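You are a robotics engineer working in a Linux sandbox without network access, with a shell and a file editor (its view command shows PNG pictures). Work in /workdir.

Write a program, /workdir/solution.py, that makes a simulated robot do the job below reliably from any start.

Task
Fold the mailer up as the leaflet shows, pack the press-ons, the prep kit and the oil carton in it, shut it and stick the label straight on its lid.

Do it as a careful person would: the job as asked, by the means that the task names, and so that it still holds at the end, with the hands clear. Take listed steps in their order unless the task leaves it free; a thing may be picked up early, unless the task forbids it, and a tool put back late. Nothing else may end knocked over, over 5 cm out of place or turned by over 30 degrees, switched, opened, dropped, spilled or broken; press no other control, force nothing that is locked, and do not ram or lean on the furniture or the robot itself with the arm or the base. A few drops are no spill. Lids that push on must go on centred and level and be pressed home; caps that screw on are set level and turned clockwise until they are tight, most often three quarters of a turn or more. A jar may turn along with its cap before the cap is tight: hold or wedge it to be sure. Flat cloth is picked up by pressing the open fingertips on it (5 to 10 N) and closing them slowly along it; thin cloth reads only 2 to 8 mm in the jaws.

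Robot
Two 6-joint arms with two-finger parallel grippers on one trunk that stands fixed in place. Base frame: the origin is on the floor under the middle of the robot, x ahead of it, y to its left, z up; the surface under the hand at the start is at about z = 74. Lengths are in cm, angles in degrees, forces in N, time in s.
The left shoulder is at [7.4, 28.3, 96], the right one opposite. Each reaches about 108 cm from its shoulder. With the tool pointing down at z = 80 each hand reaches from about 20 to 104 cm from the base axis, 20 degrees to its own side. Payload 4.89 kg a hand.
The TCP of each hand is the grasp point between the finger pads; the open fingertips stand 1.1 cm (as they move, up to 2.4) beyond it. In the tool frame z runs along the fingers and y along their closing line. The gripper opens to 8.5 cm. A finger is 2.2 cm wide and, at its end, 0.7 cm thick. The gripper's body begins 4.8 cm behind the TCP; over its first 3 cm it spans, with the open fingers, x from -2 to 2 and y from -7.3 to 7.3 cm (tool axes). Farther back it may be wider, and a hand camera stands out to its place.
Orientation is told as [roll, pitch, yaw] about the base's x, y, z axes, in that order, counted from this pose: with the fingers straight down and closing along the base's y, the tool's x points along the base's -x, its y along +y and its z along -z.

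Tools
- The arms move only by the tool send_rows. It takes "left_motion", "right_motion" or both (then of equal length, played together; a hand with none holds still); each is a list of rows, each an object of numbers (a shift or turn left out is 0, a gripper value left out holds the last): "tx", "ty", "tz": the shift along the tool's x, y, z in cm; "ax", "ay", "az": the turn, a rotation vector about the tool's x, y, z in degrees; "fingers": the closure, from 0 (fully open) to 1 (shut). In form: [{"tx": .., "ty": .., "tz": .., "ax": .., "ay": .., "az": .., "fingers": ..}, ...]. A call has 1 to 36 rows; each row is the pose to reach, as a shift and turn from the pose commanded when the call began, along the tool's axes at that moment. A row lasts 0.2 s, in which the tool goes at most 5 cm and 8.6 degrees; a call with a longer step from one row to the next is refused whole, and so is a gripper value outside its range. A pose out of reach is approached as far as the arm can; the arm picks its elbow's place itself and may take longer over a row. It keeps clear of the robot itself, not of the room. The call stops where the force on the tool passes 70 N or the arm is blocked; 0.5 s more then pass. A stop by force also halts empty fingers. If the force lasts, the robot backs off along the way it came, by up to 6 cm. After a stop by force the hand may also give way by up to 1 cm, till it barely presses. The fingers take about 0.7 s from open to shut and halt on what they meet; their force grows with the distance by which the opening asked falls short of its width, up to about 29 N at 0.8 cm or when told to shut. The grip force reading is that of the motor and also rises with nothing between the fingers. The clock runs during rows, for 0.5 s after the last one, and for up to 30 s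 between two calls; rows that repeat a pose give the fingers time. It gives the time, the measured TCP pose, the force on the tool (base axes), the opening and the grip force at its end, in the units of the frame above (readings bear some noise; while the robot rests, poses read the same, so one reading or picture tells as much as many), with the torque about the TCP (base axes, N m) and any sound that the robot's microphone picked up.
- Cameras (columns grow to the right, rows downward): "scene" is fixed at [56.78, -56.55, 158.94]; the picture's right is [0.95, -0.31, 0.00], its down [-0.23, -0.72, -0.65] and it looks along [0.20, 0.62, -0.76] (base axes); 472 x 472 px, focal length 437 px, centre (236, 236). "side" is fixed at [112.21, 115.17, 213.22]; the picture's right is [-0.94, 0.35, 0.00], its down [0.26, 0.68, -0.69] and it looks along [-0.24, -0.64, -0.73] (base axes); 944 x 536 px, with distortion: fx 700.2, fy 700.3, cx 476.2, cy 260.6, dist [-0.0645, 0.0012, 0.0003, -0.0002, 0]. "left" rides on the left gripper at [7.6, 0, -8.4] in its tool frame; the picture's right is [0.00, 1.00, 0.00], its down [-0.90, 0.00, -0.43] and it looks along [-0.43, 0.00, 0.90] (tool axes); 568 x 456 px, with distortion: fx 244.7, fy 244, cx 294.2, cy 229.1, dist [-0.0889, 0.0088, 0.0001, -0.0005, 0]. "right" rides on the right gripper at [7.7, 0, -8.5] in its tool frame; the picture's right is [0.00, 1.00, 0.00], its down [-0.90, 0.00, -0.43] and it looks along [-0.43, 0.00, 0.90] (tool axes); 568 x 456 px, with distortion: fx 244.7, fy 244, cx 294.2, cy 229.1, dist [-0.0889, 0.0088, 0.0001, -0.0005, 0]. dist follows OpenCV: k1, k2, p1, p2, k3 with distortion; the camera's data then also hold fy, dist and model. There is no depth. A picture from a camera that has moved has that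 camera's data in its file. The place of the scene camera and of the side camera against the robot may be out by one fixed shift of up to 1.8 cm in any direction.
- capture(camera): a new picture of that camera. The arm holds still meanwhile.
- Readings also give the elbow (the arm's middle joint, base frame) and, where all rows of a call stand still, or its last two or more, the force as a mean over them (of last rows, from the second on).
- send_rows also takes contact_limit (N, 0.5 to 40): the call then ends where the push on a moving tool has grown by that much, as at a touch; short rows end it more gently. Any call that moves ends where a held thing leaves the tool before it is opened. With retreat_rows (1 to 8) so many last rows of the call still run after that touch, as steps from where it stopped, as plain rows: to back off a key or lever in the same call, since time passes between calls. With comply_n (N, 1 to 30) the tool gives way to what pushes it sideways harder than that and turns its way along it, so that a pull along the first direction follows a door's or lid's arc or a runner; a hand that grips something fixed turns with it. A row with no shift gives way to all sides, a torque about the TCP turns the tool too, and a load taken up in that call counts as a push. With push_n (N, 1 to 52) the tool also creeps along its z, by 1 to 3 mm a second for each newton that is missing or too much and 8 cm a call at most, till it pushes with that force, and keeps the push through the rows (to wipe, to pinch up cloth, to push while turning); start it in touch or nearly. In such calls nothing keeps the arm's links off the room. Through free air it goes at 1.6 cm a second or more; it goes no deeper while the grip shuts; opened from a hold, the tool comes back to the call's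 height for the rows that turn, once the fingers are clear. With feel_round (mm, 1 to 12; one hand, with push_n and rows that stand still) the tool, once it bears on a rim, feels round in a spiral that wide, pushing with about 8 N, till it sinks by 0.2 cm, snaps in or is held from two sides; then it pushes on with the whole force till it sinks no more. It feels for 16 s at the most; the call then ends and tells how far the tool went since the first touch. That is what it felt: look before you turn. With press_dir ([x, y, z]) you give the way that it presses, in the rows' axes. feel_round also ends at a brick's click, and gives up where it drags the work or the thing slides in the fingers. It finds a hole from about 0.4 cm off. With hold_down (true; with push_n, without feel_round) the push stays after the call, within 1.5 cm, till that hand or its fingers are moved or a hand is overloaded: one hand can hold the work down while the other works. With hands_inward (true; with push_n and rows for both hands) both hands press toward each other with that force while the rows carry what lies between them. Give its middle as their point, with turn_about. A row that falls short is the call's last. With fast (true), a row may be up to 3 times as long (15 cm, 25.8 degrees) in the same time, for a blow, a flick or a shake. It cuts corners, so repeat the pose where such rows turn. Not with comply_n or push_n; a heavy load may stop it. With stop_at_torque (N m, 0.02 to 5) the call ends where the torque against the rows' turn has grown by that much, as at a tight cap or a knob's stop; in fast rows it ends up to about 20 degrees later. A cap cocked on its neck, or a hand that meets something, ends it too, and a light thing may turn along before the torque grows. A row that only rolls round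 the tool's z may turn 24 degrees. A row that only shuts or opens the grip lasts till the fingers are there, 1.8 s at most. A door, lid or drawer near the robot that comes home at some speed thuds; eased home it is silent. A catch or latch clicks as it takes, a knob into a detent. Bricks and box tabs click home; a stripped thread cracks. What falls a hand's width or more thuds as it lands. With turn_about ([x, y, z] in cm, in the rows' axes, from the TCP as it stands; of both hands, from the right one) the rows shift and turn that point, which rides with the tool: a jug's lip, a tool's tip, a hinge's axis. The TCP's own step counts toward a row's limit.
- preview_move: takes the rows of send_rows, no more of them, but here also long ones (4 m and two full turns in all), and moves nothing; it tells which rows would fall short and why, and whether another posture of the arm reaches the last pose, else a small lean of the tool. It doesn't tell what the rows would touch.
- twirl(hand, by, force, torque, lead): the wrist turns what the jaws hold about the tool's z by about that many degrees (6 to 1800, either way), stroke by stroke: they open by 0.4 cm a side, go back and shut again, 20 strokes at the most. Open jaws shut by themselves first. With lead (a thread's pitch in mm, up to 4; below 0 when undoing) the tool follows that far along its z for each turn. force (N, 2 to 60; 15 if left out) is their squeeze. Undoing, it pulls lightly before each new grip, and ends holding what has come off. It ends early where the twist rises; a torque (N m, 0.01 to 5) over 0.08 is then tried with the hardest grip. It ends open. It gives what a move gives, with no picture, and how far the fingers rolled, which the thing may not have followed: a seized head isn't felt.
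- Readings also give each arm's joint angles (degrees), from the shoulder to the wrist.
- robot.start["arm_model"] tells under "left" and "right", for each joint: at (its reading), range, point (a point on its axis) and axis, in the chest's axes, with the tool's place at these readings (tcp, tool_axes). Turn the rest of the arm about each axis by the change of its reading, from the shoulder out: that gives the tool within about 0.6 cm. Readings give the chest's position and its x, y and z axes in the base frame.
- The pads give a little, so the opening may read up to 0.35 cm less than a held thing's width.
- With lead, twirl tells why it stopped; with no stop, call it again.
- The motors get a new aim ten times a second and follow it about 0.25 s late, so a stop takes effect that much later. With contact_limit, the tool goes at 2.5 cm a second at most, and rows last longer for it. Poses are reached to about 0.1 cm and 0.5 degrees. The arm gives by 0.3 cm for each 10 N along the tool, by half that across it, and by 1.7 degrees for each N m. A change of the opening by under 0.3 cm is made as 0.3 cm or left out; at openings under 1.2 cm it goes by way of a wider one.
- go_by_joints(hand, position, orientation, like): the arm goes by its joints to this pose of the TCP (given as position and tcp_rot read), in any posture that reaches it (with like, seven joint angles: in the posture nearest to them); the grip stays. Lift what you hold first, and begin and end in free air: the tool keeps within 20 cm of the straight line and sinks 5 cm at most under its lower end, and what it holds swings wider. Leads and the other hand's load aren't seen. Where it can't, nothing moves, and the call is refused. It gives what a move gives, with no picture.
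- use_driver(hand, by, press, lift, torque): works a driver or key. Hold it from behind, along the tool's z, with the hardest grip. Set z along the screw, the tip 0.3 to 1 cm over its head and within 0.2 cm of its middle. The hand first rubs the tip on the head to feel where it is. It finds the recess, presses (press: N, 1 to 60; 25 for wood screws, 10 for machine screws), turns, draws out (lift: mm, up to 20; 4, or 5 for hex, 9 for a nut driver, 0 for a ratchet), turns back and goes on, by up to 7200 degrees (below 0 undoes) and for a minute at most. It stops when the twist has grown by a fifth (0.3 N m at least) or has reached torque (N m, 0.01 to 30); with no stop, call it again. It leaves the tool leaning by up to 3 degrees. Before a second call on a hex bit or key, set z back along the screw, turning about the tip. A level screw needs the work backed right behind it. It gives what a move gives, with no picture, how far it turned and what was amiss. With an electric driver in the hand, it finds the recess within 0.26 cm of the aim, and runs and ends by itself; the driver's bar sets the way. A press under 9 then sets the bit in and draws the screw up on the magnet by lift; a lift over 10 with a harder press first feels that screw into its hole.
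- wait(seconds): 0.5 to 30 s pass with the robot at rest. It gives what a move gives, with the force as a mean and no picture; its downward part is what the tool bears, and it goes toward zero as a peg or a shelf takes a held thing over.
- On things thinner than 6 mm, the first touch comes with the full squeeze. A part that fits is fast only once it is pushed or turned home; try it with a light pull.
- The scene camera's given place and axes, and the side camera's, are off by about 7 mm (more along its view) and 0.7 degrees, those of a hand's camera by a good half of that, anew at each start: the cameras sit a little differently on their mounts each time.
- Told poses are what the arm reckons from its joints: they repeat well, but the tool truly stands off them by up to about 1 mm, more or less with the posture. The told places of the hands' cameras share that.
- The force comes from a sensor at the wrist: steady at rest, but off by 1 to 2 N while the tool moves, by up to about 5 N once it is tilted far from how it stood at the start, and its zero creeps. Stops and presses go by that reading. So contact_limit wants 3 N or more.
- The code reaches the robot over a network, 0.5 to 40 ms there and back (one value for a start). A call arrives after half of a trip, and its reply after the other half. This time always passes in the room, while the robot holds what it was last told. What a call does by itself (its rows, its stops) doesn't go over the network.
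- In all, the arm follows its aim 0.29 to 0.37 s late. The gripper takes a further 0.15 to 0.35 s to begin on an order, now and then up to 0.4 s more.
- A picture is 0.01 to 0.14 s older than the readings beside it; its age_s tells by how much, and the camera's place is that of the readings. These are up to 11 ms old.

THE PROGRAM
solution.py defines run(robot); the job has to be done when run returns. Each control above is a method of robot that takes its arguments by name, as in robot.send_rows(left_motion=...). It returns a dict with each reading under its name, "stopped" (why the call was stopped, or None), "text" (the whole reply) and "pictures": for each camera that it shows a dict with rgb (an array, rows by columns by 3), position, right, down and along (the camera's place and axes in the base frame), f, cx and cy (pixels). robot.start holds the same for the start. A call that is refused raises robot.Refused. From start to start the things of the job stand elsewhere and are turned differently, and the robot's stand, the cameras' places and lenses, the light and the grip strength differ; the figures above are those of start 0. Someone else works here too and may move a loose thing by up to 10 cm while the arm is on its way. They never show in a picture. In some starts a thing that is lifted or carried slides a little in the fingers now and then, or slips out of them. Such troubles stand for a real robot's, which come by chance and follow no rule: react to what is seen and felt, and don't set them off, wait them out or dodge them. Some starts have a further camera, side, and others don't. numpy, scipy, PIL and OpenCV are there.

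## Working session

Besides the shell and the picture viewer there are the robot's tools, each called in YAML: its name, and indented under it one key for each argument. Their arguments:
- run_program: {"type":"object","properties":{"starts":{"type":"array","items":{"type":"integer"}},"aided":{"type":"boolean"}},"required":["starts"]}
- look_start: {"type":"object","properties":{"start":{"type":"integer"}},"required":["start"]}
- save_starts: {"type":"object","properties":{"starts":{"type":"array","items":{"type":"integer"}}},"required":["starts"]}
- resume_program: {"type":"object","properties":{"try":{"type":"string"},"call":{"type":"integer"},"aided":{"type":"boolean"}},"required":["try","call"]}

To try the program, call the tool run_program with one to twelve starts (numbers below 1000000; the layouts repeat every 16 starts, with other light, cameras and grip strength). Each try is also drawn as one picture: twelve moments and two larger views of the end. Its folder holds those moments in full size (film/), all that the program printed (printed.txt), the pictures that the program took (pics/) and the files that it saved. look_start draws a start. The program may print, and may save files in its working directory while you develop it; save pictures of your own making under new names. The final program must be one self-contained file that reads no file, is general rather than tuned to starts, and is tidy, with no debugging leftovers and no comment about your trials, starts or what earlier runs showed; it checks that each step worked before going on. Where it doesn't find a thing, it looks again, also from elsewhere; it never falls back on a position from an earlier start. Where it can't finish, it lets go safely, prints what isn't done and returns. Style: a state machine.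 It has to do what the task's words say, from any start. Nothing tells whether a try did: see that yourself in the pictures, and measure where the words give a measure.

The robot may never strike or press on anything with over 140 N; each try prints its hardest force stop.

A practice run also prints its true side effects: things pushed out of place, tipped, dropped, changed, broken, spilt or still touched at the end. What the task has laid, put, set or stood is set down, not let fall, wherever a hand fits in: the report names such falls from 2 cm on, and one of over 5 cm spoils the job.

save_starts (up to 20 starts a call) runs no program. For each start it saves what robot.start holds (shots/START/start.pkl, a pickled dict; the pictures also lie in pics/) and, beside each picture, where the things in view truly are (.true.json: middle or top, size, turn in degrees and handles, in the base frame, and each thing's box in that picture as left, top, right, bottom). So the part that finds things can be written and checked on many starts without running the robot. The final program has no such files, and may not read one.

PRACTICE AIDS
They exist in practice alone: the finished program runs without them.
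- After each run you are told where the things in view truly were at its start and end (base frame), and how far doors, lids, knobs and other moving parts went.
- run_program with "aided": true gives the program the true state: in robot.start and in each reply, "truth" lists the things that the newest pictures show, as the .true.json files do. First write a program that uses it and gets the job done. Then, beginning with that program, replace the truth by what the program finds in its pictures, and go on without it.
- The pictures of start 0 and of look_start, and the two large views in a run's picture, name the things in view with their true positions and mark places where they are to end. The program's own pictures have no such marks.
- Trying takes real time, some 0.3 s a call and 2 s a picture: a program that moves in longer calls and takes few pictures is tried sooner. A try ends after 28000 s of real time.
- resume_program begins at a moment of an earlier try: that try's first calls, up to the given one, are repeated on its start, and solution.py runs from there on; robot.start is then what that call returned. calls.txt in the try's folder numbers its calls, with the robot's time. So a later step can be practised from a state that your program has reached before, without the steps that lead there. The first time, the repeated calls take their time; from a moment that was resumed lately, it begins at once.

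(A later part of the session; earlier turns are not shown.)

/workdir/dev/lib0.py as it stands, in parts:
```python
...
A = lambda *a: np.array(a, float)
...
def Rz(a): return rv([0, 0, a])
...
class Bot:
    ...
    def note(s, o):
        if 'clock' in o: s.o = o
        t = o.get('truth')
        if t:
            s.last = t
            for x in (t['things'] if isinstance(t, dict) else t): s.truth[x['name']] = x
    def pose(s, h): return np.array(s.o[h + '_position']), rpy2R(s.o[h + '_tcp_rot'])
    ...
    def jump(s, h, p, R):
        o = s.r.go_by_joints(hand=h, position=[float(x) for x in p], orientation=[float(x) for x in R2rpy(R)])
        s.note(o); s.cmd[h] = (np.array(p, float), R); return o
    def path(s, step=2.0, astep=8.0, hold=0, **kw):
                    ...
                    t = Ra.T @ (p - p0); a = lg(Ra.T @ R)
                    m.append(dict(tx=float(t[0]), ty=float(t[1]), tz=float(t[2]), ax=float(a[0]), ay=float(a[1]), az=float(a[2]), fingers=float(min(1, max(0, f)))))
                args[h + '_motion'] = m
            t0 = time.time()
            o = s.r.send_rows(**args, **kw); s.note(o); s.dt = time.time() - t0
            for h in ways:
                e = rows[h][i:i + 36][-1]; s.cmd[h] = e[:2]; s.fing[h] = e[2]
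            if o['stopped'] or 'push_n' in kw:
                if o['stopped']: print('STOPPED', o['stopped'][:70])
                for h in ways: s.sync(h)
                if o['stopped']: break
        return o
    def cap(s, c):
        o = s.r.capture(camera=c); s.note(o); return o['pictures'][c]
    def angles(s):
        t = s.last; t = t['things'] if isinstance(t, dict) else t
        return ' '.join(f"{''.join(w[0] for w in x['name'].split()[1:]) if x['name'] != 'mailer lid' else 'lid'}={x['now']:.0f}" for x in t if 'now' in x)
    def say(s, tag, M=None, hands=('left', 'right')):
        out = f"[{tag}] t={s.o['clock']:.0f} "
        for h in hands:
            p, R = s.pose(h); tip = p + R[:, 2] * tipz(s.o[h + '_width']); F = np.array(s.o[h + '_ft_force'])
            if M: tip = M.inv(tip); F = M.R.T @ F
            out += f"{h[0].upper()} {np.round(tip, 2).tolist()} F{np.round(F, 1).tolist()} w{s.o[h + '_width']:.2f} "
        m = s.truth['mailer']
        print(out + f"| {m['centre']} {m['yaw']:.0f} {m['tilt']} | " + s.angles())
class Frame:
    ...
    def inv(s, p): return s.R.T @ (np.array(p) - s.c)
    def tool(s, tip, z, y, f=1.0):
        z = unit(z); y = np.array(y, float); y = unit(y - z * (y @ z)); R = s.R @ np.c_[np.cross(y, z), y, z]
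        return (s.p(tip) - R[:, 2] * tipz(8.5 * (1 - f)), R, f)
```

```bash
cd /workdir; python3 - <<'EOF'
s=open('dev/lib0.py').read()
s=s.replace("""    def say(s, tag, M=None, hands=('left', 'right')):""","""    def say(s, tag, M=None, hands=('right',), only=None):""")
s=s.replace("""+ s.angles())""","""+ ' '.join(a for a in s.angles().split() if not only or a.split('=')[0] in only.split()))""")
s=s.replace("print('STOPPED', o['stopped'][:70])","print('STOP', o['stopped'][8:60])")
open('dev/lib0.py','w').write(s)
EOF
cat dev/lib0.py > solution.py; cat >> solution.py <<'EOF'
def run(robot):
    b = Bot(robot)
    m = b.truth['mailer']; M = Frame(m['centre'], m['yaw'])
    say = lambda t: b.say(t, M, only='fw rfe lfe')
    z = [0.7, 0, -1]; y = [0, 1, 0]
    b.jump('left', *M.tool([-12, 0, 12], z, y, 0)[:2])
    b.path(left=[M.tool([-12, 0, 1.5], z, y, 0)], step=4)
    b.path(left=[M.tool([-12, 0, -1], z, y, 0)], step=0.2, contact_limit=4)
    b.path(left=[b.cmd['left']], hold=4, push_n=25, hold_down=True, press_dir=[float(v) for v in b.cmd['left'][1].T @ A(0, 0, -1)])
    b.say('hold', M, ('left',))
    z = [0, 0, -1]; y = [-1, 0, 0]
    X = 2
    b.path(right=[M.tool([X, -14.5, 12], z, y), M.tool([X, -14.5, 1], z, y)], step=4)
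    b.path(right=[M.tool([X, -14.5, 0.08], z, y)], step=0.2)
    b.path(right=[M.tool([X, -12.5, 0.08], z, y)], step=0.2, contact_limit=3)
    say('edge')
    p, R = b.pose('right'); e = M.inv(p)[1]
    r = 6.45
    for a in (0, 5, 10, 20, 30):
        yy = e + 0.2 + r * (1 - np.cos(np.radians(a))); zz = 0.08 + r * np.sin(np.radians(a))
        b.path(right=[M.tool([X, yy, zz], z, y)], step=0.3); say(f'a{a}')
    b.cap('right')
    def at(a, r=4.5):
        c, s = np.cos(np.radians(a)), np.sin(np.radians(a))
        return M.tool([X, -5.9 - r * c - 0.15 * s - 1.1, r * s - .15 * c + .15], z, y)
    b.path(right=[at(30)], step=0.3); say('under')
    for top in (60, 90):
        b.path(right=[at(a) for a in range(30, top + 1, 5)], step=1); say(f'at{top}')
        b.path(right=[M.tool([X, -13.5, 1], z, y)], step=2); say(f'rel{top}')
        b.path(right=[at(30)], step=2)
    b.path(right=[at(a) for a in range(30, 91, 5)], step=1); say(f'at90')
    b.note(robot.wait(seconds=10)); say('waited')
    b.path(right=[M.tool([X, -13.5, 2], z, y)], step=2); say(f'rel')
    b.note(robot.wait(seconds=10)); say('waited')
    for top in (105, 120, 135, 150):
        b.path(right=[at(a, 5) for a in range(30, 90, 5)] + [at(a, 5) for a in range(90, top + 1, 5)], step=1); say(f'at{top}')
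        b.path(right=[at(a, 5) for a in range(top, 89, -5)] + [M.tool([X, -13.5, 2], z, y)], step=2); say(f'rel{top}')
    b.note(robot.wait(seconds=30)); say('waited')
    b.note(robot.wait(seconds=30)); say('waited')
    b.cap('right')
EOF
```

```text
(no output)
```

run_program:
  starts: [6]
  aided: true

```text
start 6: the program ran to its end; ended at 153 s after 35 calls; force stops 0; side effects: order box left side is still touched; picture: runs/005_start6/film.png
truly, at the start (base frame, cm): mailer middle [60.0, -4.8, 74.1], turned -90.0 degrees; press-ons middle [89.5, 20.9, 74.8], turned -73.0 degrees; mailer inside top [60.4, -4.8, 74.3], turned -90.0 degrees; prep kit middle [70.0, 26.8, 74.8], turned -135.0 degrees; oil carton middle [57.3, 30.6, 74.9], turned 19.0 degrees; label middle [70.9, -39.2, 81.5], turned -85.0 degrees; mailer right back ear middle [69.1, -16.4, 74.1], turned to 0.0 degrees (shut 90.0, open 0.0); label feeder middle [73.7, -39.0, 77.7], turned -85.0 degrees; mailer right inner wall middle [60.0, -24.5, 74.1], turned to 0.0 degrees (shut 90.0, open 0.0); mailer right wall top middle [60.0, -21.0, 74.1], turned to 0.0 degrees (shut 90.0, open 0.0); mailer right outer wall middle [60.0, -17.4, 74.1], turned to -0.0 degrees (shut 90.0, open 0.0); mailer right lid wing middle [78.2, -15.4, 74.1], turned to 0.0 degrees (shut 90.0, open 0.0); mailer left inner wall middle [60.0, 14.9, 74.1], turned to 0.0 degrees (shut 90.0, open 0.0); mailer back wall middle [69.2, -4.8, 74.1], turned to -0.0 degrees (shut 90.0, open 0.0); mailer right front ear middle [51.0, -16.4, 74.1], turned to -0.0 degrees (shut 90.0, open 0.0); mailer left wall top middle [60.0, 11.4, 74.1], turned to 0.0 degrees (shut 90.0, open 0.0)
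truly, at the end (base frame, cm): mailer middle [60.1, -4.8, 74.1], turned -90.0 degrees; press-ons middle [89.5, 20.9, 74.8], turned -73.0 degrees; mailer inside top [60.5, -4.8, 74.3], turned -90.0 degrees; prep kit middle [70.0, 26.8, 74.8], turned -135.0 degrees; oil carton middle [57.3, 30.6, 74.9], turned 19.0 degrees; label middle [70.9, -39.2, 81.5], turned -85.0 degrees; mailer left outer wall middle [60.1, 7.8, 74.1], turned to -0.1 degrees (shut 90.0, open 0.0); mailer left wall top middle [60.1, 11.4, 74.1], turned to 0.7 degrees (shut 90.0, open 0.0); mailer front wall middle [51.0, -4.8, 74.2], turned to 1.0 degrees (shut 90.0, open 0.0); mailer left inner wall middle [60.1, 15.0, 74.2], turned to -0.0 degrees (shut 90.0, open 0.0); mailer left back ear middle [69.1, 6.9, 74.2], turned to 0.6 degrees (shut 90.0, open 0.0); mailer left front ear middle [51.1, 6.8, 74.2], turned to 0.4 degrees (shut 90.0, open 0.0); mailer right front ear middle [51.2, -16.4, 74.2], turned to -0.0 degrees (shut 90.0, open 0.0); mailer back wall middle [69.3, -4.7, 74.2], turned to 0.0 degrees (shut 90.0, open 0.0); mailer right outer wall middle [60.2, -17.4, 74.2], turned to -0.0 degrees (shut 90.0, open 0.0); mailer left lid wing middle [78.3, 5.9, 74.2], turned to 0.5 degrees (shut 90.0, open 0.0)
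truly, parts that move: mailer right back ear turns from 90 (shut) to 0 (open) degrees: 0 at the start, 0 to 0 on the way, 0 at the end; mailer right inner wall turns from 90 (shut) to 0 (open) degrees: 0 at the start, 0 to 0 on the way, 0 at the end; mailer right wall top turns from 90 (shut) to 0 (open) degrees: 0 at the start, 0 to 0 on the way, 0 at the end; mailer right outer wall turns from 90 (shut) to 0 (open) degrees: -0 at the start, -0 to -0 on the way, -0 at the end; mailer right lid wing turns from 90 (shut) to 0 (open) degrees: 0 at the start, 0 to 0 on the way, 0 at the end; mailer left inner wall turns from 90 (shut) to 0 (open) degrees: 0 at the start, 0 to 0 on the way, -0 at the end; mailer back wall turns from 90 (shut) to 0 (open) degrees: -0 at the start, -0 to -0 on the way, 0 at the end; mailer right front ear turns from 90 (shut) to 0 (open) degrees: -0 at the start, -0 to -0 on the way, -0 at the end
00 | [60.1, -4.8, 74.1] -90 0 | fw=0 lfe=0 rfe=0
[a5] t=16 R [1.9, -13.21, 0.59] F[-0.4, -0.3, -0.5] w0.00 | [60.1, -4.8, 74.1] -90 0 | fw=1 lfe=0 rfe=0
[a10] t=17 R [2.0, -13.12, 1.17] F[-0.3, 0.1, -0.4] w0.00 | [60.1, -4.8, 74.1] -90 0 | fw=1 lfe=0 rfe=0
[a20] t=18 R [1.96, -12.85, 2.29] F[-0.2, -0.2, -0.5] w0.00 | [60.1, -4.8, 74.1] -90 0 | fw=1 lfe=0 rfe=0
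[a30] t=20 R [1.97, -12.34, 3.3] F[-0.2, 0.0, -1.0] w0.00 | [60.1, -4.8, 74.1] -90 0 | fw=1 lfe=0 rfe=0
[under] t=22 R [1.96, -11.0, 2.26] F[-0.2, -0.2, 0.2] w0.00 | [60.1, -4.8, 74.1] -90 0 | fw=1 lfe=0 rfe=0
[at60] t=24 R [1.95, -9.45, 3.96] F[-0.3, 0.1, -1.2] w0.00 | [60.1, -4.8, 74.1] -90 0 | fw=1 lfe=0 rfe=0
[rel60] t=25 R [1.97, -13.58, 0.99] F[0.2, 0.6, -0.7] w0.00 | [60.1, -4.8, 74.1] -90 0 | fw=1 lfe=0 rfe=0
[at90] t=30 R [1.97, -7.22, 4.63] F[-0.2, -1.5, -0.6] w0.00 | [60.1, -4.8, 74.1] -90 0 | fw=1 lfe=0 rfe=0
[rel90] t=31 R [2.0, -13.58, 1.0] F[-0.3, 0.1, 0.0] w0.00 | [60.1, -4.8, 74.1] -90 0 | fw=1 lfe=0 rfe=0
[at90] t=35 R [1.97, -7.22, 4.65] F[-0.6, 0.1, 0.2] w0.00 | [60.1, -4.8, 74.1] -90 0 | fw=1 lfe=0 rfe=0
[waited] t=46 R [1.97, -7.24, 4.65] F[-0.1, -0.2, -0.1] w0.00 | [60.1, -4.8, 74.1] -90 0 | fw=1 lfe=0 rfe=0
[rel] t=47 R [1.98, -13.51, 2.04] F[-0.1, 0.1, -0.3] w0.00 | [60.1, -4.8, 74.1] -90 0 | fw=1 lfe=0 rfe=0
[waited] t=58 R [1.99, -13.52, 1.97] F[0.0, 0.5, -0.4] w0.00 | [60.1, -4.8, 74.1] -90 0 | fw=1 lfe=0 rfe=0
[at105] t=62 R [1.99, -5.88, 4.99] F[-0.1, 0.0, -0.3] w0.00 | [60.1, -4.8, 74.1] -90 0 | fw=1 lfe=0 rfe=0
[rel105] t=64 R [1.93, -13.52, 1.98] F[-0.2, 0.5, 0.0] w0.00 | [60.1, -4.8, 74.1] -90 0 | fw=1 lfe=0 rfe=-0
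[at120] t=69 R [1.99, -4.68, 4.54] F[-0.3, -0.4, -0.2] w0.00 | [60.1, -4.8, 74.1] -90 0 | fw=1 lfe=0 rfe=-0
[rel120] t=72 R [1.94, -13.5, 1.98] F[-0.5, -0.1, -0.4] w0.00 | [60.1, -4.8, 74.1] -90 0 | fw=1 lfe=0 rfe=-0
[at135] t=78 R [1.97, -3.62, 3.75] F[-0.1, -0.3, 0.0] w0.00 | [60.1, -4.8, 74.1] -90 0 | fw=1 lfe=0 rfe=-0
[rel135] t=81 R [1.98, -13.52, 2.01] F[-0.6, 0.0, 0.0] w0.00 | [60.1, -4.8, 74.1] -90 0 | fw=1 lfe=0 rfe=-0
[at150] t=87 R [1.97, -2.78, 2.76] F[-0.3, -0.4, 0.1] w0.00 | [60.1, -4.8, 74.1] -90 0 | fw=1 lfe=0 rfe=-0
[rel150] t=91 R [1.97, -13.54, 2.05] F[-0.2, 0.4, -0.8] w0.00 | [60.1, -4.8, 74.1] -90 0 | fw=1 lfe=0 rfe=-0
[waited] t=122 R [1.96, -13.53, 2.05] F[-0.3, 0.3, -0.6] w0.00 | [60.1, -4.8, 74.1] -90 0 | fw=1 lfe=0 rfe=-0
[waited] t=152 R [1.96, -13.53, 2.05] F[-0.1, 0.2, -0.7] w0.00 | [60.1, -4.8, 74.1] -90 0 | fw=1 lfe=0 rfe=-0
```

```bash
cd /workdir; cat $(ls -d runs/* | tail -1)/printed.txt | head -14
```

```text
STOP in row 6 (left hand): the force on the tool changed 
[hold] t=7 L [-12.03, 0.02, 0.84] F[-0.4, -6.0, 24.6] w8.55 | [60.0, -4.8, 74.1] -90 0 | low=-0 lwt=1 liw=-0 lbe=0 lfe=0 bw=-0 fw=0 llw=0 lid=-0 row=-0
STOP in row 8 (right hand): the force on the tool changed
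[edge] t=14 R [2.03, -13.4, 0.12] F[-0.3, 0.1, -0.2] w0.00 | [60.1, -4.8, 74.1] -90 0 | fw=0 lfe=0 rfe=0
[a0] t=15 R [1.98, -13.35, 0.04] F[0.4, -2.7, -0.1] w0.00 | [60.1, -4.8, 74.1] -90 0 | fw=0 lfe=0 rfe=0
[a5] t=16 R [1.9, -13.21, 0.59] F[-0.4, -0.3, -0.5] w0.00 | [60.1, -4.8, 74.1] -90 0 | fw=1 lfe=0 rfe=0
[a10] t=17 R [2.0, -13.12, 1.17] F[-0.3, 0.1, -0.4] w0.00 | [60.1, -4.8, 74.1] -90 0 | fw=1 lfe=0 rfe=0
[a20] t=18 R [1.96, -12.85, 2.29] F[-0.2, -0.2, -0.5] w0.00 | [60.1, -4.8, 74.1] -90 0 | fw=1 lfe=0 rfe=0
[a30] t=20 R [1.97, -12.34, 3.3] F[-0.2, 0.0, -1.0] w0.00 | [60.1, -4.8, 74.1] -90 0 | fw=1 lfe=0 rfe=0
[under] t=22 R [1.96, -11.0, 2.26] F[-0.2, -0.2, 0.2] w0.00 | [60.1, -4.8, 74.1] -90 0 | fw=1 lfe=0 rfe=0
[at60] t=24 R [1.95, -9.45, 3.96] F[-0.3, 0.1, -1.2] w0.00 | [60.1, -4.8, 74.1] -90 0 | fw=1 lfe=0 rfe=0
[rel60] t=25 R [1.97, -13.58, 0.99] F[0.2, 0.6, -0.7] w0.00 | [60.1, -4.8, 74.1] -90 0 | fw=1 lfe=0 rfe=0
[at90] t=30 R [1.97, -7.22, 4.63] F[-0.2, -1.5, -0.6] w0.00 | [60.1, -4.8, 74.1] -90 0 | fw=1 lfe=0 rfe=0
[rel90] t=31 R [2.0, -13.58, 1.0] F[-0.3, 0.1, 0.0] w0.00 | [60.1, -4.8, 74.1] -90 0 | fw=1 lfe=0 rfe=0
```

```bash
cd /workdir; cat runs/005_start6/calls.txt | head -8; cat dev/lib0.py > solution.py; cat >> solution.py <<'EOF'
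def run(robot):
    b = Bot(robot)
    M = Frame([60.05, -4.8], -90)
    say = lambda t: b.say(t, M, only='fw')
    X = 2
    r = 6.45
    for name, z, y, off in (('side', [0, 0, -1], [-1, 0, 0], 1.1),):
      for depth in (0.5, 0.9):
        b.path(right=[M.tool([X, -14.5, 5], z, y), M.tool([X, -14.5, 1], z, y)], step=4)
        b.path(right=[M.tool([X, -14.5, 0.03], z, y)], step=0.2)
        e = -12.3 - off
        b.path(right=[M.tool([X, e + depth, 0.03], z, y)], step=0.2); say(name + ' push')
        for a in (1, 2, 3, 4, 6, 9, 12, 16, 20):
            yy = e + depth + r * (1 - np.cos(np.radians(a))); zz = 0.03 + r * np.sin(np.radians(a))
            b.path(right=[M.tool([X, yy, zz], z, y)], step=0.15); say(f'a{a}')
            if a == 2: b.cap('right')
        if b.truth['mailer front wall']['now'] > 10: break
EOF
```

```text
1 2.3 s go_by_joints
2 3.6 s send_rows
3 5.3 s send_rows
4 7.0 s send_rows
5 10.1 s send_rows
6 11.7 s send_rows
7 13.8 s send_rows
8 14.7 s send_rows
```

resume_program:
  try: "005_start6"
  call: 4
  aided: true

```text
start 6: the program ran to its end; ended at 39 s after 26 calls; force stops 0; side effects: order box front is still touched; order box left side is still touched; picture: runs/006_start6/film.png
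truly, at the start (base frame, cm): mailer middle [60.0, -4.8, 74.1], turned -90.0 degrees; press-ons middle [89.5, 20.9, 74.8], turned -73.0 degrees; mailer inside top [60.4, -4.8, 74.3], turned -90.0 degrees; prep kit middle [70.0, 26.8, 74.8], turned -135.0 degrees; oil carton middle [57.3, 30.6, 74.9], turned 19.0 degrees; label middle [70.9, -39.2, 81.5], turned -85.0 degrees; mailer right back ear middle [69.1, -16.4, 74.1], turned to 0.0 degrees (shut 90.0, open 0.0); label feeder middle [73.7, -39.0, 77.7], turned -85.0 degrees; mailer right inner wall middle [60.0, -24.5, 74.1], turned to 0.0 degrees (shut 90.0, open 0.0); mailer right wall top middle [60.0, -21.0, 74.1], turned to 0.0 degrees (shut 90.0, open 0.0); mailer right outer wall middle [60.0, -17.4, 74.1], turned to -0.0 degrees (shut 90.0, open 0.0); mailer right lid wing middle [78.2, -15.4, 74.1], turned to 0.0 degrees (shut 90.0, open 0.0); mailer left inner wall middle [60.0, 14.9, 74.1], turned to 0.0 degrees (shut 90.0, open 0.0); mailer back wall middle [69.2, -4.8, 74.1], turned to -0.0 degrees (shut 90.0, open 0.0); mailer right front ear middle [51.0, -16.4, 74.1], turned to -0.0 degrees (shut 90.0, open 0.0); mailer left wall top middle [60.0, 11.4, 74.1], turned to 0.0 degrees (shut 90.0, open 0.0)
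truly, at the end (base frame, cm): mailer middle [60.9, -4.6, 74.9], turned -87.0 degrees; press-ons middle [89.5, 20.9, 74.8], turned -73.0 degrees; mailer inside top [61.3, -4.6, 75.0], turned -87.0 degrees; prep kit middle [70.0, 26.8, 74.8], turned -135.0 degrees; oil carton middle [57.3, 30.6, 74.9], turned 19.0 degrees; label middle [70.9, -39.2, 81.5], turned -85.0 degrees; mailer left outer wall middle [60.3, 8.0, 74.1], turned to 4.4 degrees (shut 90.0, open 0.0); mailer left wall top middle [60.2, 11.6, 74.1], turned to 0.7 degrees (shut 90.0, open 0.0); mailer front wall middle [51.8, -5.0, 75.4], turned to 10.3 degrees (shut 90.0, open 0.0); mailer left inner wall middle [60.0, 15.1, 74.2], turned to -0.0 degrees (shut 90.0, open 0.0); mailer left front ear middle [51.4, 6.6, 74.7], turned to 3.5 degrees (shut 90.0, open 0.0); mailer left back ear middle [69.4, 7.4, 74.2], turned to 4.2 degrees (shut 90.0, open 0.0); mailer right front ear middle [52.5, -16.5, 76.3], turned to -0.0 degrees (shut 90.0, open 0.0); mailer back wall middle [70.1, -4.2, 74.9], turned to 0.4 degrees (shut 90.0, open 0.0); mailer right outer wall middle [61.5, -17.1, 75.9], turned to 0.1 degrees (shut 90.0, open 0.0); mailer left lid wing middle [78.6, 6.8, 74.3], turned to 2.7 degrees (shut 90.0, open 0.0)
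truly, parts that move: mailer right back ear turns from 90 (shut) to 0 (open) degrees: 0 at the start, 0 to 0 on the way, 0 at the end; mailer right inner wall turns from 90 (shut) to 0 (open) degrees: 0 at the start, 0 to 0 on the way, 0 at the end; mailer right wall top turns from 90 (shut) to 0 (open) degrees: 0 at the start, 0 to 0 on the way, 0 at the end; mailer right outer wall turns from 90 (shut) to 0 (open) degrees: -0 at the start, -0.2 to 0.1 on the way, 0.1 at the end; mailer right lid wing turns from 90 (shut) to 0 (open) degrees: 0 at the start, 0 to 0 on the way, 0 at the end; mailer left inner wall turns from 90 (shut) to 0 (open) degrees: 0 at the start, 0 to 0 on the way, -0 at the end; mailer back wall turns from 90 (shut) to 0 (open) degrees: -0 at the start, -0 to 0.5 on the way, 0.4 at the end; mailer right front ear turns from 90 (shut) to 0 (open) degrees: -0 at the start, -0 to -0 on the way, -0 at the end
[side push] t=14 R [2.05, -13.18, -0.01] F[2.3, -7.1, 0.7] w0.00 | [60.3, -4.7, 74.1] -89 0 | fw=0
[a1] t=15 R [2.05, -13.17, 0.02] F[1.8, -6.6, -0.5] w0.00 | [60.3, -4.7, 74.2] -89 0 | fw=0
[a2] t=16 R [2.07, -13.15, 0.17] F[1.7, -6.4, -0.7] w0.00 | [60.3, -4.7, 74.2] -89 0 | fw=1
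[a3] t=16 R [2.08, -13.15, 0.27] F[2.2, -6.5, -1.1] w0.00 | [60.3, -4.7, 74.2] -89 0 | fw=2
[a4] t=17 R [2.05, -13.14, 0.37] F[1.7, -6.3, -1.3] w0.00 | [60.3, -4.7, 74.2] -89 0 | fw=3
[a6] t=18 R [2.08, -13.12, 0.59] F[1.8, -5.8, -1.2] w0.00 | [60.4, -4.7, 74.3] -89 1 | fw=4
[a9] t=20 R [2.04, -13.09, 0.92] F[1.2, -5.6, -2.1] w0.00 | [60.4, -4.7, 74.5] -89 2 | fw=5
[a12] t=21 R [2.04, -13.03, 1.27] F[1.7, -6.0, -2.0] w0.00 | [60.4, -4.7, 74.6] -89 3 | fw=6
[a16] t=22 R [2.03, -12.96, 1.59] F[0.2, -7.5, -2.1] w0.00 | [60.4, -4.7, 74.7] -89 3 | fw=8
[a20] t=24 R [2.03, -12.79, 2.03] F[-0.1, -6.9, -2.8] w0.00 | [60.5, -4.7, 74.9] -89 5 | fw=10
[side push] t=29 R [2.04, -12.81, 0.02] F[0.8, -8.3, -0.5] w0.00 | [60.6, -4.7, 74.1] -88 0 | fw=0
[a1] t=30 R [2.06, -12.76, 0.04] F[1.0, -7.8, -1.7] w0.00 | [60.7, -4.7, 74.2] -88 0 | fw=0
[a2] t=31 R [2.07, -12.77, 0.13] F[1.3, -6.5, -1.4] w0.00 | [60.7, -4.7, 74.2] -88 0 | fw=1
[a3] t=32 R [2.06, -12.76, 0.23] F[0.7, -5.9, -2.0] w0.00 | [60.7, -4.7, 74.2] -88 0 | fw=2
[a4] t=33 R [2.05, -12.75, 0.34] F[0.6, -5.5, -1.9] w0.00 | [60.7, -4.7, 74.2] -88 1 | fw=2
[a6] t=34 R [2.06, -12.74, 0.55] F[1.5, -5.1, -2.2] w0.00 | [60.7, -4.7, 74.3] -88 1 | fw=3
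[a9] t=35 R [2.02, -12.71, 0.86] F[0.5, -6.7, -1.9] w0.00 | [60.7, -4.7, 74.4] -88 1 | fw=5
[a12] t=36 R [2.04, -12.64, 1.21] F[0.5, -7.0, -1.5] w0.00 | [60.8, -4.6, 74.5] -88 2 | fw=7
[a16] t=38 R [2.0, -12.55, 1.61] F[0.2, -7.8, -2.7] w0.00 | [60.8, -4.6, 74.7] -88 3 | fw=9
[a20] t=39 R [2.02, -12.4, 2.03] F[0.2, -7.6, -2.0] w0.00 | [60.9, -4.6, 74.9] -87 4 | fw=10
```

```bash
cd /workdir; python3 - <<'EOF'
s=open('dev/lib0.py').read()
s=s.replace("    def cap(s, c):","""    def press(s, h, n=25):
        return s.path(**{h: [s.cmd[h]]}, hold=4, push_n=n, hold_down=True, press_dir=[float(v) for v in s.cmd[h][1].T @ A(0, 0, -1)])
    def cap(s, c):""")
open('dev/lib0.py','w').write(s)
EOF
cat dev/lib0.py > solution.py; cat >> solution.py <<'EOF'
def run(robot):
    b = Bot(robot)
    m = b.truth['mailer']; M = Frame(m['centre'], m['yaw'])
    say = lambda t: b.say(t, M, only='fw')
    z = [1, 0, -1]; y = [-1, 0, 0]
    b.path(left=[M.tool([0, 3, 12], z, y), M.tool([0, 3, 1.5], z, y)], step=4)
    b.path(left=[M.tool([0, 3, -1], z, y)], step=0.2, contact_limit=4)
    b.press('left', 30)
    b.say('hold', M, ('left',), 'fw')
    z = [0, 0, -1]; y = [-1, 0, 0]
    X = 0.5; r = 6.45; depth = 0.5; e = -13.4
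    b.path(right=[M.tool([X, -14.5, 12], z, y), M.tool([X, -14.5, 1], z, y)], step=4)
    X = 1.5
    b.path(right=[M.tool([X, -14.5, 0.03], z, y), M.tool([X, e + depth, 0.03], z, y)], step=0.2); say('push')
    for a in (3, 6, 10, 15, 20, 25, 30):
        yy = e + depth + r * (1 - np.cos(np.radians(a))); zz = 0.03 + r * np.sin(np.radians(a))
        b.path(right=[M.tool([X, yy, zz], z, y)], step=0.15); say(f'a{a}')
    b.path(right=[M.tool([X, -14.5, 3], z, y)], step=.5); say(f'rel')
    b.path(right=[M.tool([X, -14.5, 0.03], z, y)], step=1)
    X = 6
    def at(a, r=4.5):
        c, s = np.cos(np.radians(a)), np.sin(np.radians(a))
        return M.tool([X, -5.9 - r * c - 0.15 * s - 1.1, r * s - .15 * c + .15], z, y)
    b.path(right=[M.tool([X, -14.5, 0.03], z, y), M.tool([X, -11.5, 0.03], z, y)], step=.5); say('under')
    for top in (45, 60, 90):
        b.path(right=[at(a) for a in range(20, top + 1, 5)], step=1, hold=3); say(f'at{top}')
        b.path(right=[M.tool([X, -13.5, 0.5], z, y)], step=2); say(f'rel{top}')
    b.path(right=[at(a) for a in range(20, 91, 5)], step=1); say(f'at90')
    b.note(robot.wait(seconds=10)); say('waited')
    b.path(right=[M.tool([X, -13.5, 2], z, y)], step=2); say(f'rel')
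    b.note(robot.wait(seconds=10)); say('waited')
    for top in (105, 120, 135, 150):
        b.path(right=[at(a, 5) for a in range(30, 90, 5)] + [at(a, 5) for a in range(90, top + 1, 5)], step=1, hold=3); say(f'at{top}')
        b.path(right=[at(a, 5) for a in range(top, 89, -5)] + [M.tool([X, -13.5, 2], z, y)], step=2); say(f'rel{top}')
    b.note(robot.wait(seconds=30)); say('waited')
    b.cap('right')
EOF
```

```text
(no output)
```

run_program:
  starts: [6]
  aided: true

```text
start 6: the program ran to its end; ended at 138 s after 35 calls; force stops 0; side effects: order box is still touched; picture: runs/007_start6/film.png
truly, at the start (base frame, cm): mailer middle [60.0, -4.8, 74.1], turned -90.0 degrees; press-ons middle [89.5, 20.9, 74.8], turned -73.0 degrees; mailer inside top [60.4, -4.8, 74.3], turned -90.0 degrees; prep kit middle [70.0, 26.8, 74.8], turned -135.0 degrees; oil carton middle [57.3, 30.6, 74.9], turned 19.0 degrees; label middle [70.9, -39.2, 81.5], turned -85.0 degrees; mailer right back ear middle [69.1, -16.4, 74.1], turned to 0.0 degrees (shut 90.0, open 0.0); label feeder middle [73.7, -39.0, 77.7], turned -85.0 degrees; mailer right inner wall middle [60.0, -24.5, 74.1], turned to 0.0 degrees (shut 90.0, open 0.0); mailer right wall top middle [60.0, -21.0, 74.1], turned to 0.0 degrees (shut 90.0, open 0.0); mailer right outer wall middle [60.0, -17.4, 74.1], turned to -0.0 degrees (shut 90.0, open 0.0); mailer right lid wing middle [78.2, -15.4, 74.1], turned to 0.0 degrees (shut 90.0, open 0.0); mailer left inner wall middle [60.0, 14.9, 74.1], turned to 0.0 degrees (shut 90.0, open 0.0); mailer back wall middle [69.2, -4.8, 74.1], turned to -0.0 degrees (shut 90.0, open 0.0); mailer right front ear middle [51.0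, -16.4, 74.1], turned to -0.0 degrees (shut 90.0, open 0.0); mailer left wall top middle [60.0, 11.4, 74.1], turned to 0.0 degrees (shut 90.0, open 0.0)
truly, at the end (base frame, cm): mailer middle [61.0, -4.9, 74.1], turned -86.0 degrees; press-ons middle [89.5, 20.9, 74.8], turned -73.0 degrees; mailer inside top [61.4, -4.9, 74.3], turned -86.0 degrees; prep kit middle [70.0, 26.8, 74.8], turned -135.0 degrees; oil carton middle [57.3, 30.6, 74.9], turned 19.0 degrees; label middle [70.9, -39.2, 81.5], turned -85.0 degrees; mailer back wall middle [70.1, -4.2, 74.2], turned to 0.1 degrees (shut 90.0, open 0.0); mailer front wall middle [52.0, -5.6, 74.8], turned to 10.9 degrees (shut 90.0, open 0.0); mailer right front ear middle [53.0, -17.2, 74.8], turned to 0.3 degrees (shut 90.0, open 0.0); mailer left outer wall middle [60.0, 7.7, 74.2], turned to 0.7 degrees (shut 90.0, open 0.0); mailer left back ear middle [69.1, 7.4, 74.2], turned to 0.0 degrees (shut 90.0, open 0.0); mailer right outer wall middle [62.0, -17.5, 74.2], turned to 0.4 degrees (shut 90.0, open 0.0); mailer left wall top middle [59.7, 11.2, 74.2], turned to -0.0 degrees (shut 90.0, open 0.0); mailer right back ear middle [70.9, -15.8, 74.2], turned to 0.3 degrees (shut 90.0, open 0.0); mailer left front ear middle [51.2, 6.0, 74.8], turned to 1.1 degrees (shut 90.0, open 0.0); mailer lid middle [79.1, -3.5, 74.2], turned to -0.1 degrees (shut 90.0, open 0.0)
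truly, parts that move: mailer right back ear turns from 90 (shut) to 0 (open) degrees: 0 at the start, 0 to 0.4 on the way, 0.3 at the end; mailer right inner wall turns from 90 (shut) to 0 (open) degrees: 0 at the start, 0 to 0 on the way, 0 at the end; mailer right wall top turns from 90 (shut) to 0 (open) degrees: 0 at the start, -0.3 to 0 on the way, -0.3 at the end; mailer right outer wall turns from 90 (shut) to 0 (open) degrees: -0 at the start, -0 to 0.5 on the way, 0.4 at the end; mailer right lid wing turns from 90 (shut) to 0 (open) degrees: 0 at the start, 0 to 0 on the way, 0 at the end; mailer left inner wall turns from 90 (shut) to 0 (open) degrees: 0 at the start, 0 to 0 on the way, 0 at the end; mailer back wall turns from 90 (shut) to 0 (open) degrees: -0 at the start, -0 to 0.2 on the way, 0.1 at the end; mailer right front ear turns from 90 (shut) to 0 (open) degrees: -0 at the start, -0 to 0.3 on the way, 0.3 at the end
[60.2, -4.8, 74.1] -90 0 | fw=5
[a10] t=18 R [1.53, -13.17, 1.04] F[0.4, -7.4, -1.8] w0.00 | [60.2, -4.8, 74.1] -90 0 | fw=9
[a15] t=19 R [1.54, -13.06, 1.49] F[1.6, -10.4, -1.7] w0.00 | [60.2, -4.8, 74.1] -90 0 | fw=13
[a20] t=21 R [1.52, -12.54, 2.28] F[-0.7, -1.0, -0.3] w0.00 | [60.2, -4.8, 74.1] -90 0 | fw=-0
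[a25] t=22 R [1.47, -12.31, 2.82] F[0.2, -0.5, -0.9] w0.00 | [60.2, -4.8, 74.1] -90 0 | fw=-0
[a30] t=24 R [1.53, -12.03, 3.3] F[0.0, 0.0, -1.2] w0.00 | [60.2, -4.8, 74.1] -90 0 | fw=-0
[rel] t=26 R [1.45, -14.48, 3.01] F[0.0, 0.0, -0.8] w0.00 | [60.2, -4.8, 74.1] -90 0 | fw=-0
[under] t=30 R [6.14, -12.36, 0.03] F[5.2, -22.4, 5.2] w0.00 | [60.8, -4.8, 74.1] -87 0 | fw=0
[at45] t=33 R [6.17, -11.01, 3.4] F[5.6, -20.1, 6.5] w0.00 | [61.1, -4.8, 74.1] -86 0 | fw=31
[rel45] t=34 R [5.97, -13.51, 0.54] F[-0.1, 0.0, -0.4] w0.00 | [61.1, -4.8, 74.1] -86 0 | fw=11
[at60] t=38 R [6.0, -9.43, 4.03] F[0.4, -0.8, -0.4] w0.00 | [61.2, -4.8, 74.1] -86 0 | fw=10
[rel60] t=39 R [5.99, -13.52, 0.53] F[0.0, 0.1, -0.2] w0.00 | [61.2, -4.8, 74.1] -86 0 | fw=10
[at90] t=44 R [5.95, -7.15, 4.69] F[-0.2, -0.3, -0.1] w0.00 | [61.1, -4.8, 74.1] -86 0 | fw=11
[rel90] t=45 R [5.99, -13.5, 0.53] F[-0.2, 0.4, -0.5] w0.00 | [61.1, -4.8, 74.1] -86 0 | fw=11
[at90] t=49 R [5.93, -7.11, 4.69] F[-0.3, 0.2, 0.0] w0.00 | [61.1, -4.8, 74.1] -86 0 | fw=11
[waited] t=60 R [5.93, -7.13, 4.68] F[-0.5, 0.0, -0.7] w0.00 | [61.1, -4.8, 74.1] -86 0 | fw=11
[rel] t=61 R [5.97, -13.49, 2.07] F[-0.9, 0.0, -0.4] w0.00 | [61.1, -4.8, 74.1] -86 0 | fw=11
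[waited] t=72 R [5.97, -13.49, 2.03] F[-1.4, 0.1, -0.7] w0.00 | [61.1, -4.8, 74.1] -86 0 | fw=11
[at105] t=77 R [6.01, -5.83, 5.07] F[-0.6, 0.5, 0.2] w0.00 | [61.1, -4.8, 74.1] -86 0 | fw=11
[rel105] t=79 R [6.0, -13.5, 2.04] F[-0.1, 0.5, -0.9] w0.00 | [61.1, -4.8, 74.1] -86 0 | fw=11
[at120] t=85 R [6.01, -4.66, 4.62] F[-0.2, 0.2, -0.5] w0.00 | [61.0, -4.9, 74.1] -86 0 | fw=11
[rel120] t=88 R [6.01, -13.47, 2.02] F[0.1, 0.2, -0.1] w0.00 | [61.0, -4.9, 74.1] -86 0 | fw=11
[at135] t=94 R [6.01, -3.58, 3.86] F[-0.7, -0.4, 0.0] w0.00 | [61.0, -4.9, 74.1] -86 0 | fw=11
[rel135] t=97 R [5.97, -13.48, 2.03] F[0.0, 0.2, -0.5] w0.00 | [61.0, -4.9, 74.1] -86 0 | fw=11
[at150] t=104 R [6.01, -2.77, 2.86] F[-0.8, -0.1, -0.7] w0.00 | [61.0, -4.9, 74.1] -86 0 | fw=11
[rel150] t=108 R [6.0, -13.49, 2.1] F[-0.8, -0.3, -0.8] w0.00 | [61.0, -4.9, 74.1] -86 0 | fw=11
[waited] t=138 R [5.99, -13.47, 2.1] F[-0.5, -0.1, -0.3] w0.00 | [61.0, -4.9, 74.1] -86 0 | fw=11
```

```bash
cd /workdir; cat $(ls -d runs/* | tail -1)/printed.txt | head -12
```

```text
STOP in row 8 (left hand): the force on the tool changed 
[hold] t=7 L [-0.01, 2.98, 0.59] F[-1.9, -7.4, 29.6] w0.00 | [60.0, -4.8, 74.1] -90 0 | fw=0
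[push] t=14 R [1.52, -13.28, 0.03] F[-0.6, -9.7, 0.7] w0.00 | [60.2, -4.8, 74.1] -90 0 | fw=-0
[a3] t=15 R [1.55, -13.25, 0.25] F[0.3, -7.8, -1.2] w0.00 | [60.2, -4.8, 74.1] -90 0 | fw=2
[a6] t=16 R [1.54, -13.23, 0.62] F[0.3, -7.9, -1.6] w0.00 | [60.2, -4.8, 74.1] -90 0 | fw=5
[a10] t=18 R [1.53, -13.17, 1.04] F[0.4, -7.4, -1.8] w0.00 | [60.2, -4.8, 74.1] -90 0 | fw=9
[a15] t=19 R [1.54, -13.06, 1.49] F[1.6, -10.4, -1.7] w0.00 | [60.2, -4.8, 74.1] -90 0 | fw=13
[a20] t=21 R [1.52, -12.54, 2.28] F[-0.7, -1.0, -0.3] w0.00 | [60.2, -4.8, 74.1] -90 0 | fw=-0
[a25] t=22 R [1.47, -12.31, 2.82] F[0.2, -0.5, -0.9] w0.00 | [60.2, -4.8, 74.1] -90 0 | fw=-0
[a30] t=24 R [1.53, -12.03, 3.3] F[0.0, 0.0, -1.2] w0.00 | [60.2, -4.8, 74.1] -90 0 | fw=-0
[rel] t=26 R [1.45, -14.48, 3.01] F[0.0, 0.0, -0.8] w0.00 | [60.2, -4.8, 74.1] -90 0 | fw=-0
[under] t=30 R [6.14, -12.36, 0.03] F[5.2, -22.4, 5.2] w0.00 | [60.8, -4.8, 74.1] -87 0 | fw=0
```

```bash
cd /workdir; cat dev/lib0.py > solution.py; cat >> solution.py <<'EOF'
def run(robot):
    b = Bot(robot)
    m = b.truth['mailer']; M = Frame(m['centre'], m['yaw'])
    say = lambda t, h='right': b.say(t, M, (h,), only='fw')
    z = [0, 0, -1]; y = [-1, 0, 0]
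    b.path(left=[M.tool([0, 0, 12], z, y, 0), M.tool([0, 0, 1.], z, y, 0)], step=4)
    b.path(left=[M.tool([0, 0, -1], z, y, 0)], step=0.2, contact_limit=4)
    b.path(left=[b.cmd['left']], hold=3, push_n=8); say('press', 'left')
    p, R = b.cmd['left']
    b.path(left=[(p + A(3, 0, 0), R)], step=0.3, push_n=8); say('drag', 'left')
    p, R = b.cmd['left']
    b.path(left=[(p, Rz(20) @ R)], astep=3, push_n=8); say('twist', 'left'); print(b.o['left_moment'])
    p, R = b.cmd['left']
    b.path(left=[(p + A(-2, 0, 0), Rz(-20) @ R)], astep=3, push_n=8); say('twist', 'left')
    p, R = b.cmd['left']
    b.path(left=[(p + A(0, 0, 5), R)]); say('up', 'left')
    m = b.truth['mailer']; M = Frame(m['centre'], m['yaw'])
    z = [1, 0, -1]; y = [-1, 0, 0]
    b.path(left=[M.tool([1.5, 3, 8], z, y), M.tool([1.5, 3, 1.5], z, y)], step=4)
    b.path(left=[M.tool([1.5, 3, -1], z, y)], step=0.2, contact_limit=4)
    b.press('left', 45)
    say('hold', 'left')
    z = [0, 0, -1]; y = [-1, 0, 0]
    X = 2; r = 6.45; e = -13.4
    b.path(right=[M.tool([X, -14.5, 12], z, y), M.tool([X, -14.5, 1], z, y)], step=4)
    b.path(right=[M.tool([X, -14.5, 0.03], z, y), M.tool([X, e, 0.03], z, y)], step=0.2); say('push')
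    a0 = 0
    for a in (0, 10, 20, 30, 40, 50, 60):
        p, R = b.cmd['right']
        d = M.R @ A(0, r * (np.cos(np.radians(a0)) - np.cos(np.radians(a))), r * (np.sin(np.radians(a)) - np.sin(np.radians(a0))))
        pd = R.T @ M.R @ A(0, np.cos(np.radians(a0)), -np.sin(np.radians(a0)))
        b.path(right=[(p + d, R)], step=0.2, hold=3 if a == 0 else 0, push_n=16, press_dir=[float(v) for v in pd]); say(f'a{a}'); a0 = a
    b.path(right=[M.tool([X, -14.5, 6], z, y)], step=.5); say(f'rel')
    X = 6
    z = [0, 1, -1]
    def at(a, r=4.5):
        c, s = np.cos(np.radians(a)), np.sin(np.radians(a))
        return M.tool([X, -5.9 - r * c - 0.15 * s - .8, r * s - .15 * c + .15 - .8], z, y)
    b.path(right=[M.tool([X, -14.5, 1.2], z, y)], step=2); say('under')
    for top in (75, 90):
        b.path(right=[at(a) for a in range(30, top + 1, 5)], step=1, hold=3); say(f'at{top}')
        b.path(right=[at(a) for a in range(top, 29, -10)], step=2); say(f'rel{top}')
    b.path(right=[at(a) for a in range(30, 91, 5)], step=1); say(f'at90')
    b.note(robot.wait(seconds=10)); say('waited')
    b.path(right=[at(a) for a in range(90, 29, -10)], step=2); say(f'rel')
    b.note(robot.wait(seconds=10)); say('waited')
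    for top in (105, 120, 135, 150):
        b.path(right=[at(a, 5) for a in range(60, top + 1, 5)], step=1, hold=3); say(f'at{top}')
        b.path(right=[at(a, 5) for a in range(top, 49, -10)], step=2); say(f'rel{top}')
    b.note(robot.wait(seconds=30)); say('waited')
    b.cap('right')
EOF
```

```text
(no output)
```

run_program:
  starts: [6]
  aided: true

```text
start 6: the program ran to its end; ended at 140 s after 39 calls; force stops 0; side effects: order box is still touched; picture: runs/008_start6/film.png
truly, at the start (base frame, cm): mailer middle [60.0, -4.8, 74.1], turned -90.0 degrees; press-ons middle [89.5, 20.9, 74.8], turned -73.0 degrees; mailer inside top [60.4, -4.8, 74.3], turned -90.0 degrees; prep kit middle [70.0, 26.8, 74.8], turned -135.0 degrees; oil carton middle [57.3, 30.6, 74.9], turned 19.0 degrees; label middle [70.9, -39.2, 81.5], turned -85.0 degrees; mailer right back ear middle [69.1, -16.4, 74.1], turned to 0.0 degrees (shut 90.0, open 0.0); label feeder middle [73.7, -39.0, 77.7], turned -85.0 degrees; mailer right inner wall middle [60.0, -24.5, 74.1], turned to 0.0 degrees (shut 90.0, open 0.0); mailer right wall top middle [60.0, -21.0, 74.1], turned to 0.0 degrees (shut 90.0, open 0.0); mailer right outer wall middle [60.0, -17.4, 74.1], turned to -0.0 degrees (shut 90.0, open 0.0); mailer right lid wing middle [78.2, -15.4, 74.1], turned to 0.0 degrees (shut 90.0, open 0.0); mailer left inner wall middle [60.0, 14.9, 74.1], turned to 0.0 degrees (shut 90.0, open 0.0); mailer back wall middle [69.2, -4.8, 74.1], turned to -0.0 degrees (shut 90.0, open 0.0); mailer right front ear middle [51.0, -16.4, 74.1], turned to -0.0 degrees (shut 90.0, open 0.0); mailer left wall top middle [60.0, 11.4, 74.1], turned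 to 0.0 degrees (shut 90.0, open 0.0)
truly, at the end (base frame, cm): mailer middle [62.1, -4.8, 74.1], turned -92.0 degrees; press-ons middle [89.5, 20.9, 74.8], turned -73.0 degrees; mailer inside top [62.5, -4.8, 74.3], turned -92.0 degrees; prep kit middle [70.0, 26.8, 74.8], turned -135.0 degrees; oil carton middle [57.3, 30.6, 74.9], turned 19.0 degrees; label middle [70.9, -39.2, 81.5], turned -85.0 degrees; mailer back wall middle [71.3, -5.1, 74.1], turned to 0.0 degrees (shut 90.0, open 0.0); mailer right front ear middle [54.9, -16.2, 77.1], turned to -8.6 degrees (shut 90.0, open 0.0); mailer front wall middle [55.6, -4.6, 77.3], turned to 79.6 degrees (shut 90.0, open 0.0); mailer left outer wall middle [62.5, 7.8, 74.2], turned to 0.1 degrees (shut 90.0, open 0.0); mailer left back ear middle [71.5, 6.5, 74.2], turned to 0.1 degrees (shut 90.0, open 0.0); mailer right outer wall middle [61.7, -17.4, 74.2], turned to 0.1 degrees (shut 90.0, open 0.0); mailer right back ear middle [70.7, -16.7, 74.2], turned to 0.1 degrees (shut 90.0, open 0.0); mailer left front ear middle [55.7, 7.0, 77.1], turned to -8.6 degrees (shut 90.0, open 0.0); mailer lid middle [80.3, -5.4, 74.2], turned to -0.0 degrees (shut 90.0, open 0.0); mailer right wall top middle [61.6, -21.0, 74.2], turned to -0.0 degrees (shut 90.0, open 0.0)
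truly, parts that move: mailer right back ear turns from 90 (shut) to 0 (open) degrees: 0 at the start, 0 to 0.1 on the way, 0.1 at the end; mailer right inner wall turns from 90 (shut) to 0 (open) degrees: 0 at the start, 0 to 0 on the way, -0 at the end; mailer right wall top turns from 90 (shut) to 0 (open) degrees: 0 at the start, 0 to 0 on the way, -0 at the end; mailer right outer wall turns from 90 (shut) to 0 (open) degrees: -0 at the start, -0 to 0.1 on the way, 0.1 at the end; mailer right lid wing turns from 90 (shut) to 0 (open) degrees: 0 at the start, 0 to 0 on the way, 0 at the end; mailer left inner wall turns from 90 (shut) to 0 (open) degrees: 0 at the start, 0 to 0 on the way, 0 at the end; mailer back wall turns from 90 (shut) to 0 (open) degrees: -0 at the start, -0 to -0 on the way, 0 at the end; mailer right front ear turns from 90 (shut) to 0 (open) degrees: -0 at the start, -23.4 to -0 on the way, -8.6 at the end
1.8, -4.8, 74.1] -92 0 | fw=-0
[a0] t=29 R [2.01, -13.4, -0.0] F[0.4, -13.8, 1.6] w0.00 | [61.9, -4.8, 74.1] -92 0 | fw=-0
[a10] t=31 R [2.03, -13.21, 0.96] F[0.5, -13.8, -1.0] w0.00 | [62.0, -4.8, 74.1] -92 0 | fw=8
[a20] t=33 R [2.0, -12.91, 2.05] F[1.3, -13.9, -1.1] w0.00 | [62.0, -4.8, 74.1] -92 0 | fw=18
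[a30] t=35 R [2.02, -12.41, 3.18] F[1.3, -15.6, 2.9] w0.00 | [62.0, -4.8, 74.1] -92 0 | fw=29
[a40] t=36 R [2.02, -11.67, 4.29] F[0.8, -12.0, 4.1] w0.00 | [62.1, -4.8, 74.1] -92 0 | fw=41
[a50] t=38 R [1.99, -10.72, 5.18] F[2.2, -11.7, 8.0] w0.00 | [62.1, -4.8, 74.1] -92 0 | fw=52
[a60] t=40 R [2.01, -9.56, 5.89] F[2.7, -9.2, 10.5] w0.00 | [62.1, -4.8, 74.1] -92 0 | fw=64
[rel] t=43 R [1.98, -14.3, 5.6] F[-0.0, 0.1, -0.1] w0.00 | [62.1, -4.8, 74.1] -92 0 | fw=29
[under] t=45 R [6.0, -14.28, 0.83] F[-1.6, -3.1, -0.5] w0.00 | [62.1, -4.8, 74.1] -92 0 | fw=29
[at75] t=49 R [5.98, -7.95, 3.31] F[-1.9, -7.3, -0.1] w0.00 | [62.1, -4.8, 74.1] -92 0 | fw=70
[rel75] t=50 R [5.97, -10.23, 1.4] F[-1.3, -1.9, 0.1] w0.00 | [62.1, -4.8, 74.1] -92 0 | fw=35
[at90] t=54 R [5.98, -6.71, 3.56] F[-1.2, -7.7, 1.1] w0.00 | [62.1, -4.8, 74.1] -92 0 | fw=87
[rel90] t=56 R [5.96, -10.43, 1.04] F[-1.7, -2.1, 0.0] w0.00 | [62.1, -4.8, 74.1] -92 0 | fw=43
[at90] t=60 R [6.02, -6.72, 3.54] F[-1.2, -7.0, 0.6] w0.00 | [62.1, -4.8, 74.1] -92 0 | fw=87
[waited] t=70 R [6.02, -6.7, 3.54] F[-1.5, -6.5, 0.4] w0.00 | [62.1, -4.8, 74.1] -92 0 | fw=87
[rel] t=72 R [5.97, -10.47, 1.06] F[-2.0, -2.9, 0.3] w0.00 | [62.1, -4.8, 74.1] -92 0 | fw=50
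[waited] t=83 R [5.98, -10.47, 1.05] F[-2.0, -2.5, -0.2] w0.00 | [62.1, -4.8, 74.1] -92 0 | fw=50
[at105] t=86 R [5.98, -5.36, 3.9] F[-2.7, -6.1, 0.3] w0.00 | [62.1, -4.8, 74.1] -92 0 | fw=104
[rel105] t=88 R [6.02, -9.52, 2.94] F[-1.2, -2.3, -0.1] w0.00 | [62.1, -4.8, 74.1] -92 0 | fw=55
[at120] t=92 R [6.0, -4.18, 3.46] F[-2.8, -5.7, 1.5] w0.00 | [62.1, -4.8, 74.1] -92 0 | fw=119
[rel120] t=94 R [6.01, -9.8, 2.7] F[-1.8, -2.5, 0.0] w0.00 | [62.1, -4.8, 74.1] -92 0 | fw=63
[at135] t=99 R [6.03, -3.2, 2.72] F[-0.0, -7.4, 3.9] w0.00 | [62.1, -4.8, 74.1] -92 0 | fw=135
[rel135] t=101 R [5.97, -9.47, 3.01] F[-1.7, -2.5, 0.1] w0.00 | [62.1, -4.8, 74.1] -92 0 | fw=72
[at150] t=106 R [6.01, -2.87, 2.32] F[1.2, -21.7, 19.4] w0.00 | [62.1, -4.8, 74.1] -92 0 | fw=146
[rel150] t=109 R [6.06, -9.82, 2.68] F[-2.0, -2.4, -0.1] w0.00 | [62.1, -4.8, 74.1] -92 0 | fw=80
[waited] t=140 R [6.04, -9.81, 2.7] F[-1.8, -2.2, 0.0] w0.00 | [62.1, -4.8, 74.1] -92 0 | fw=80
```

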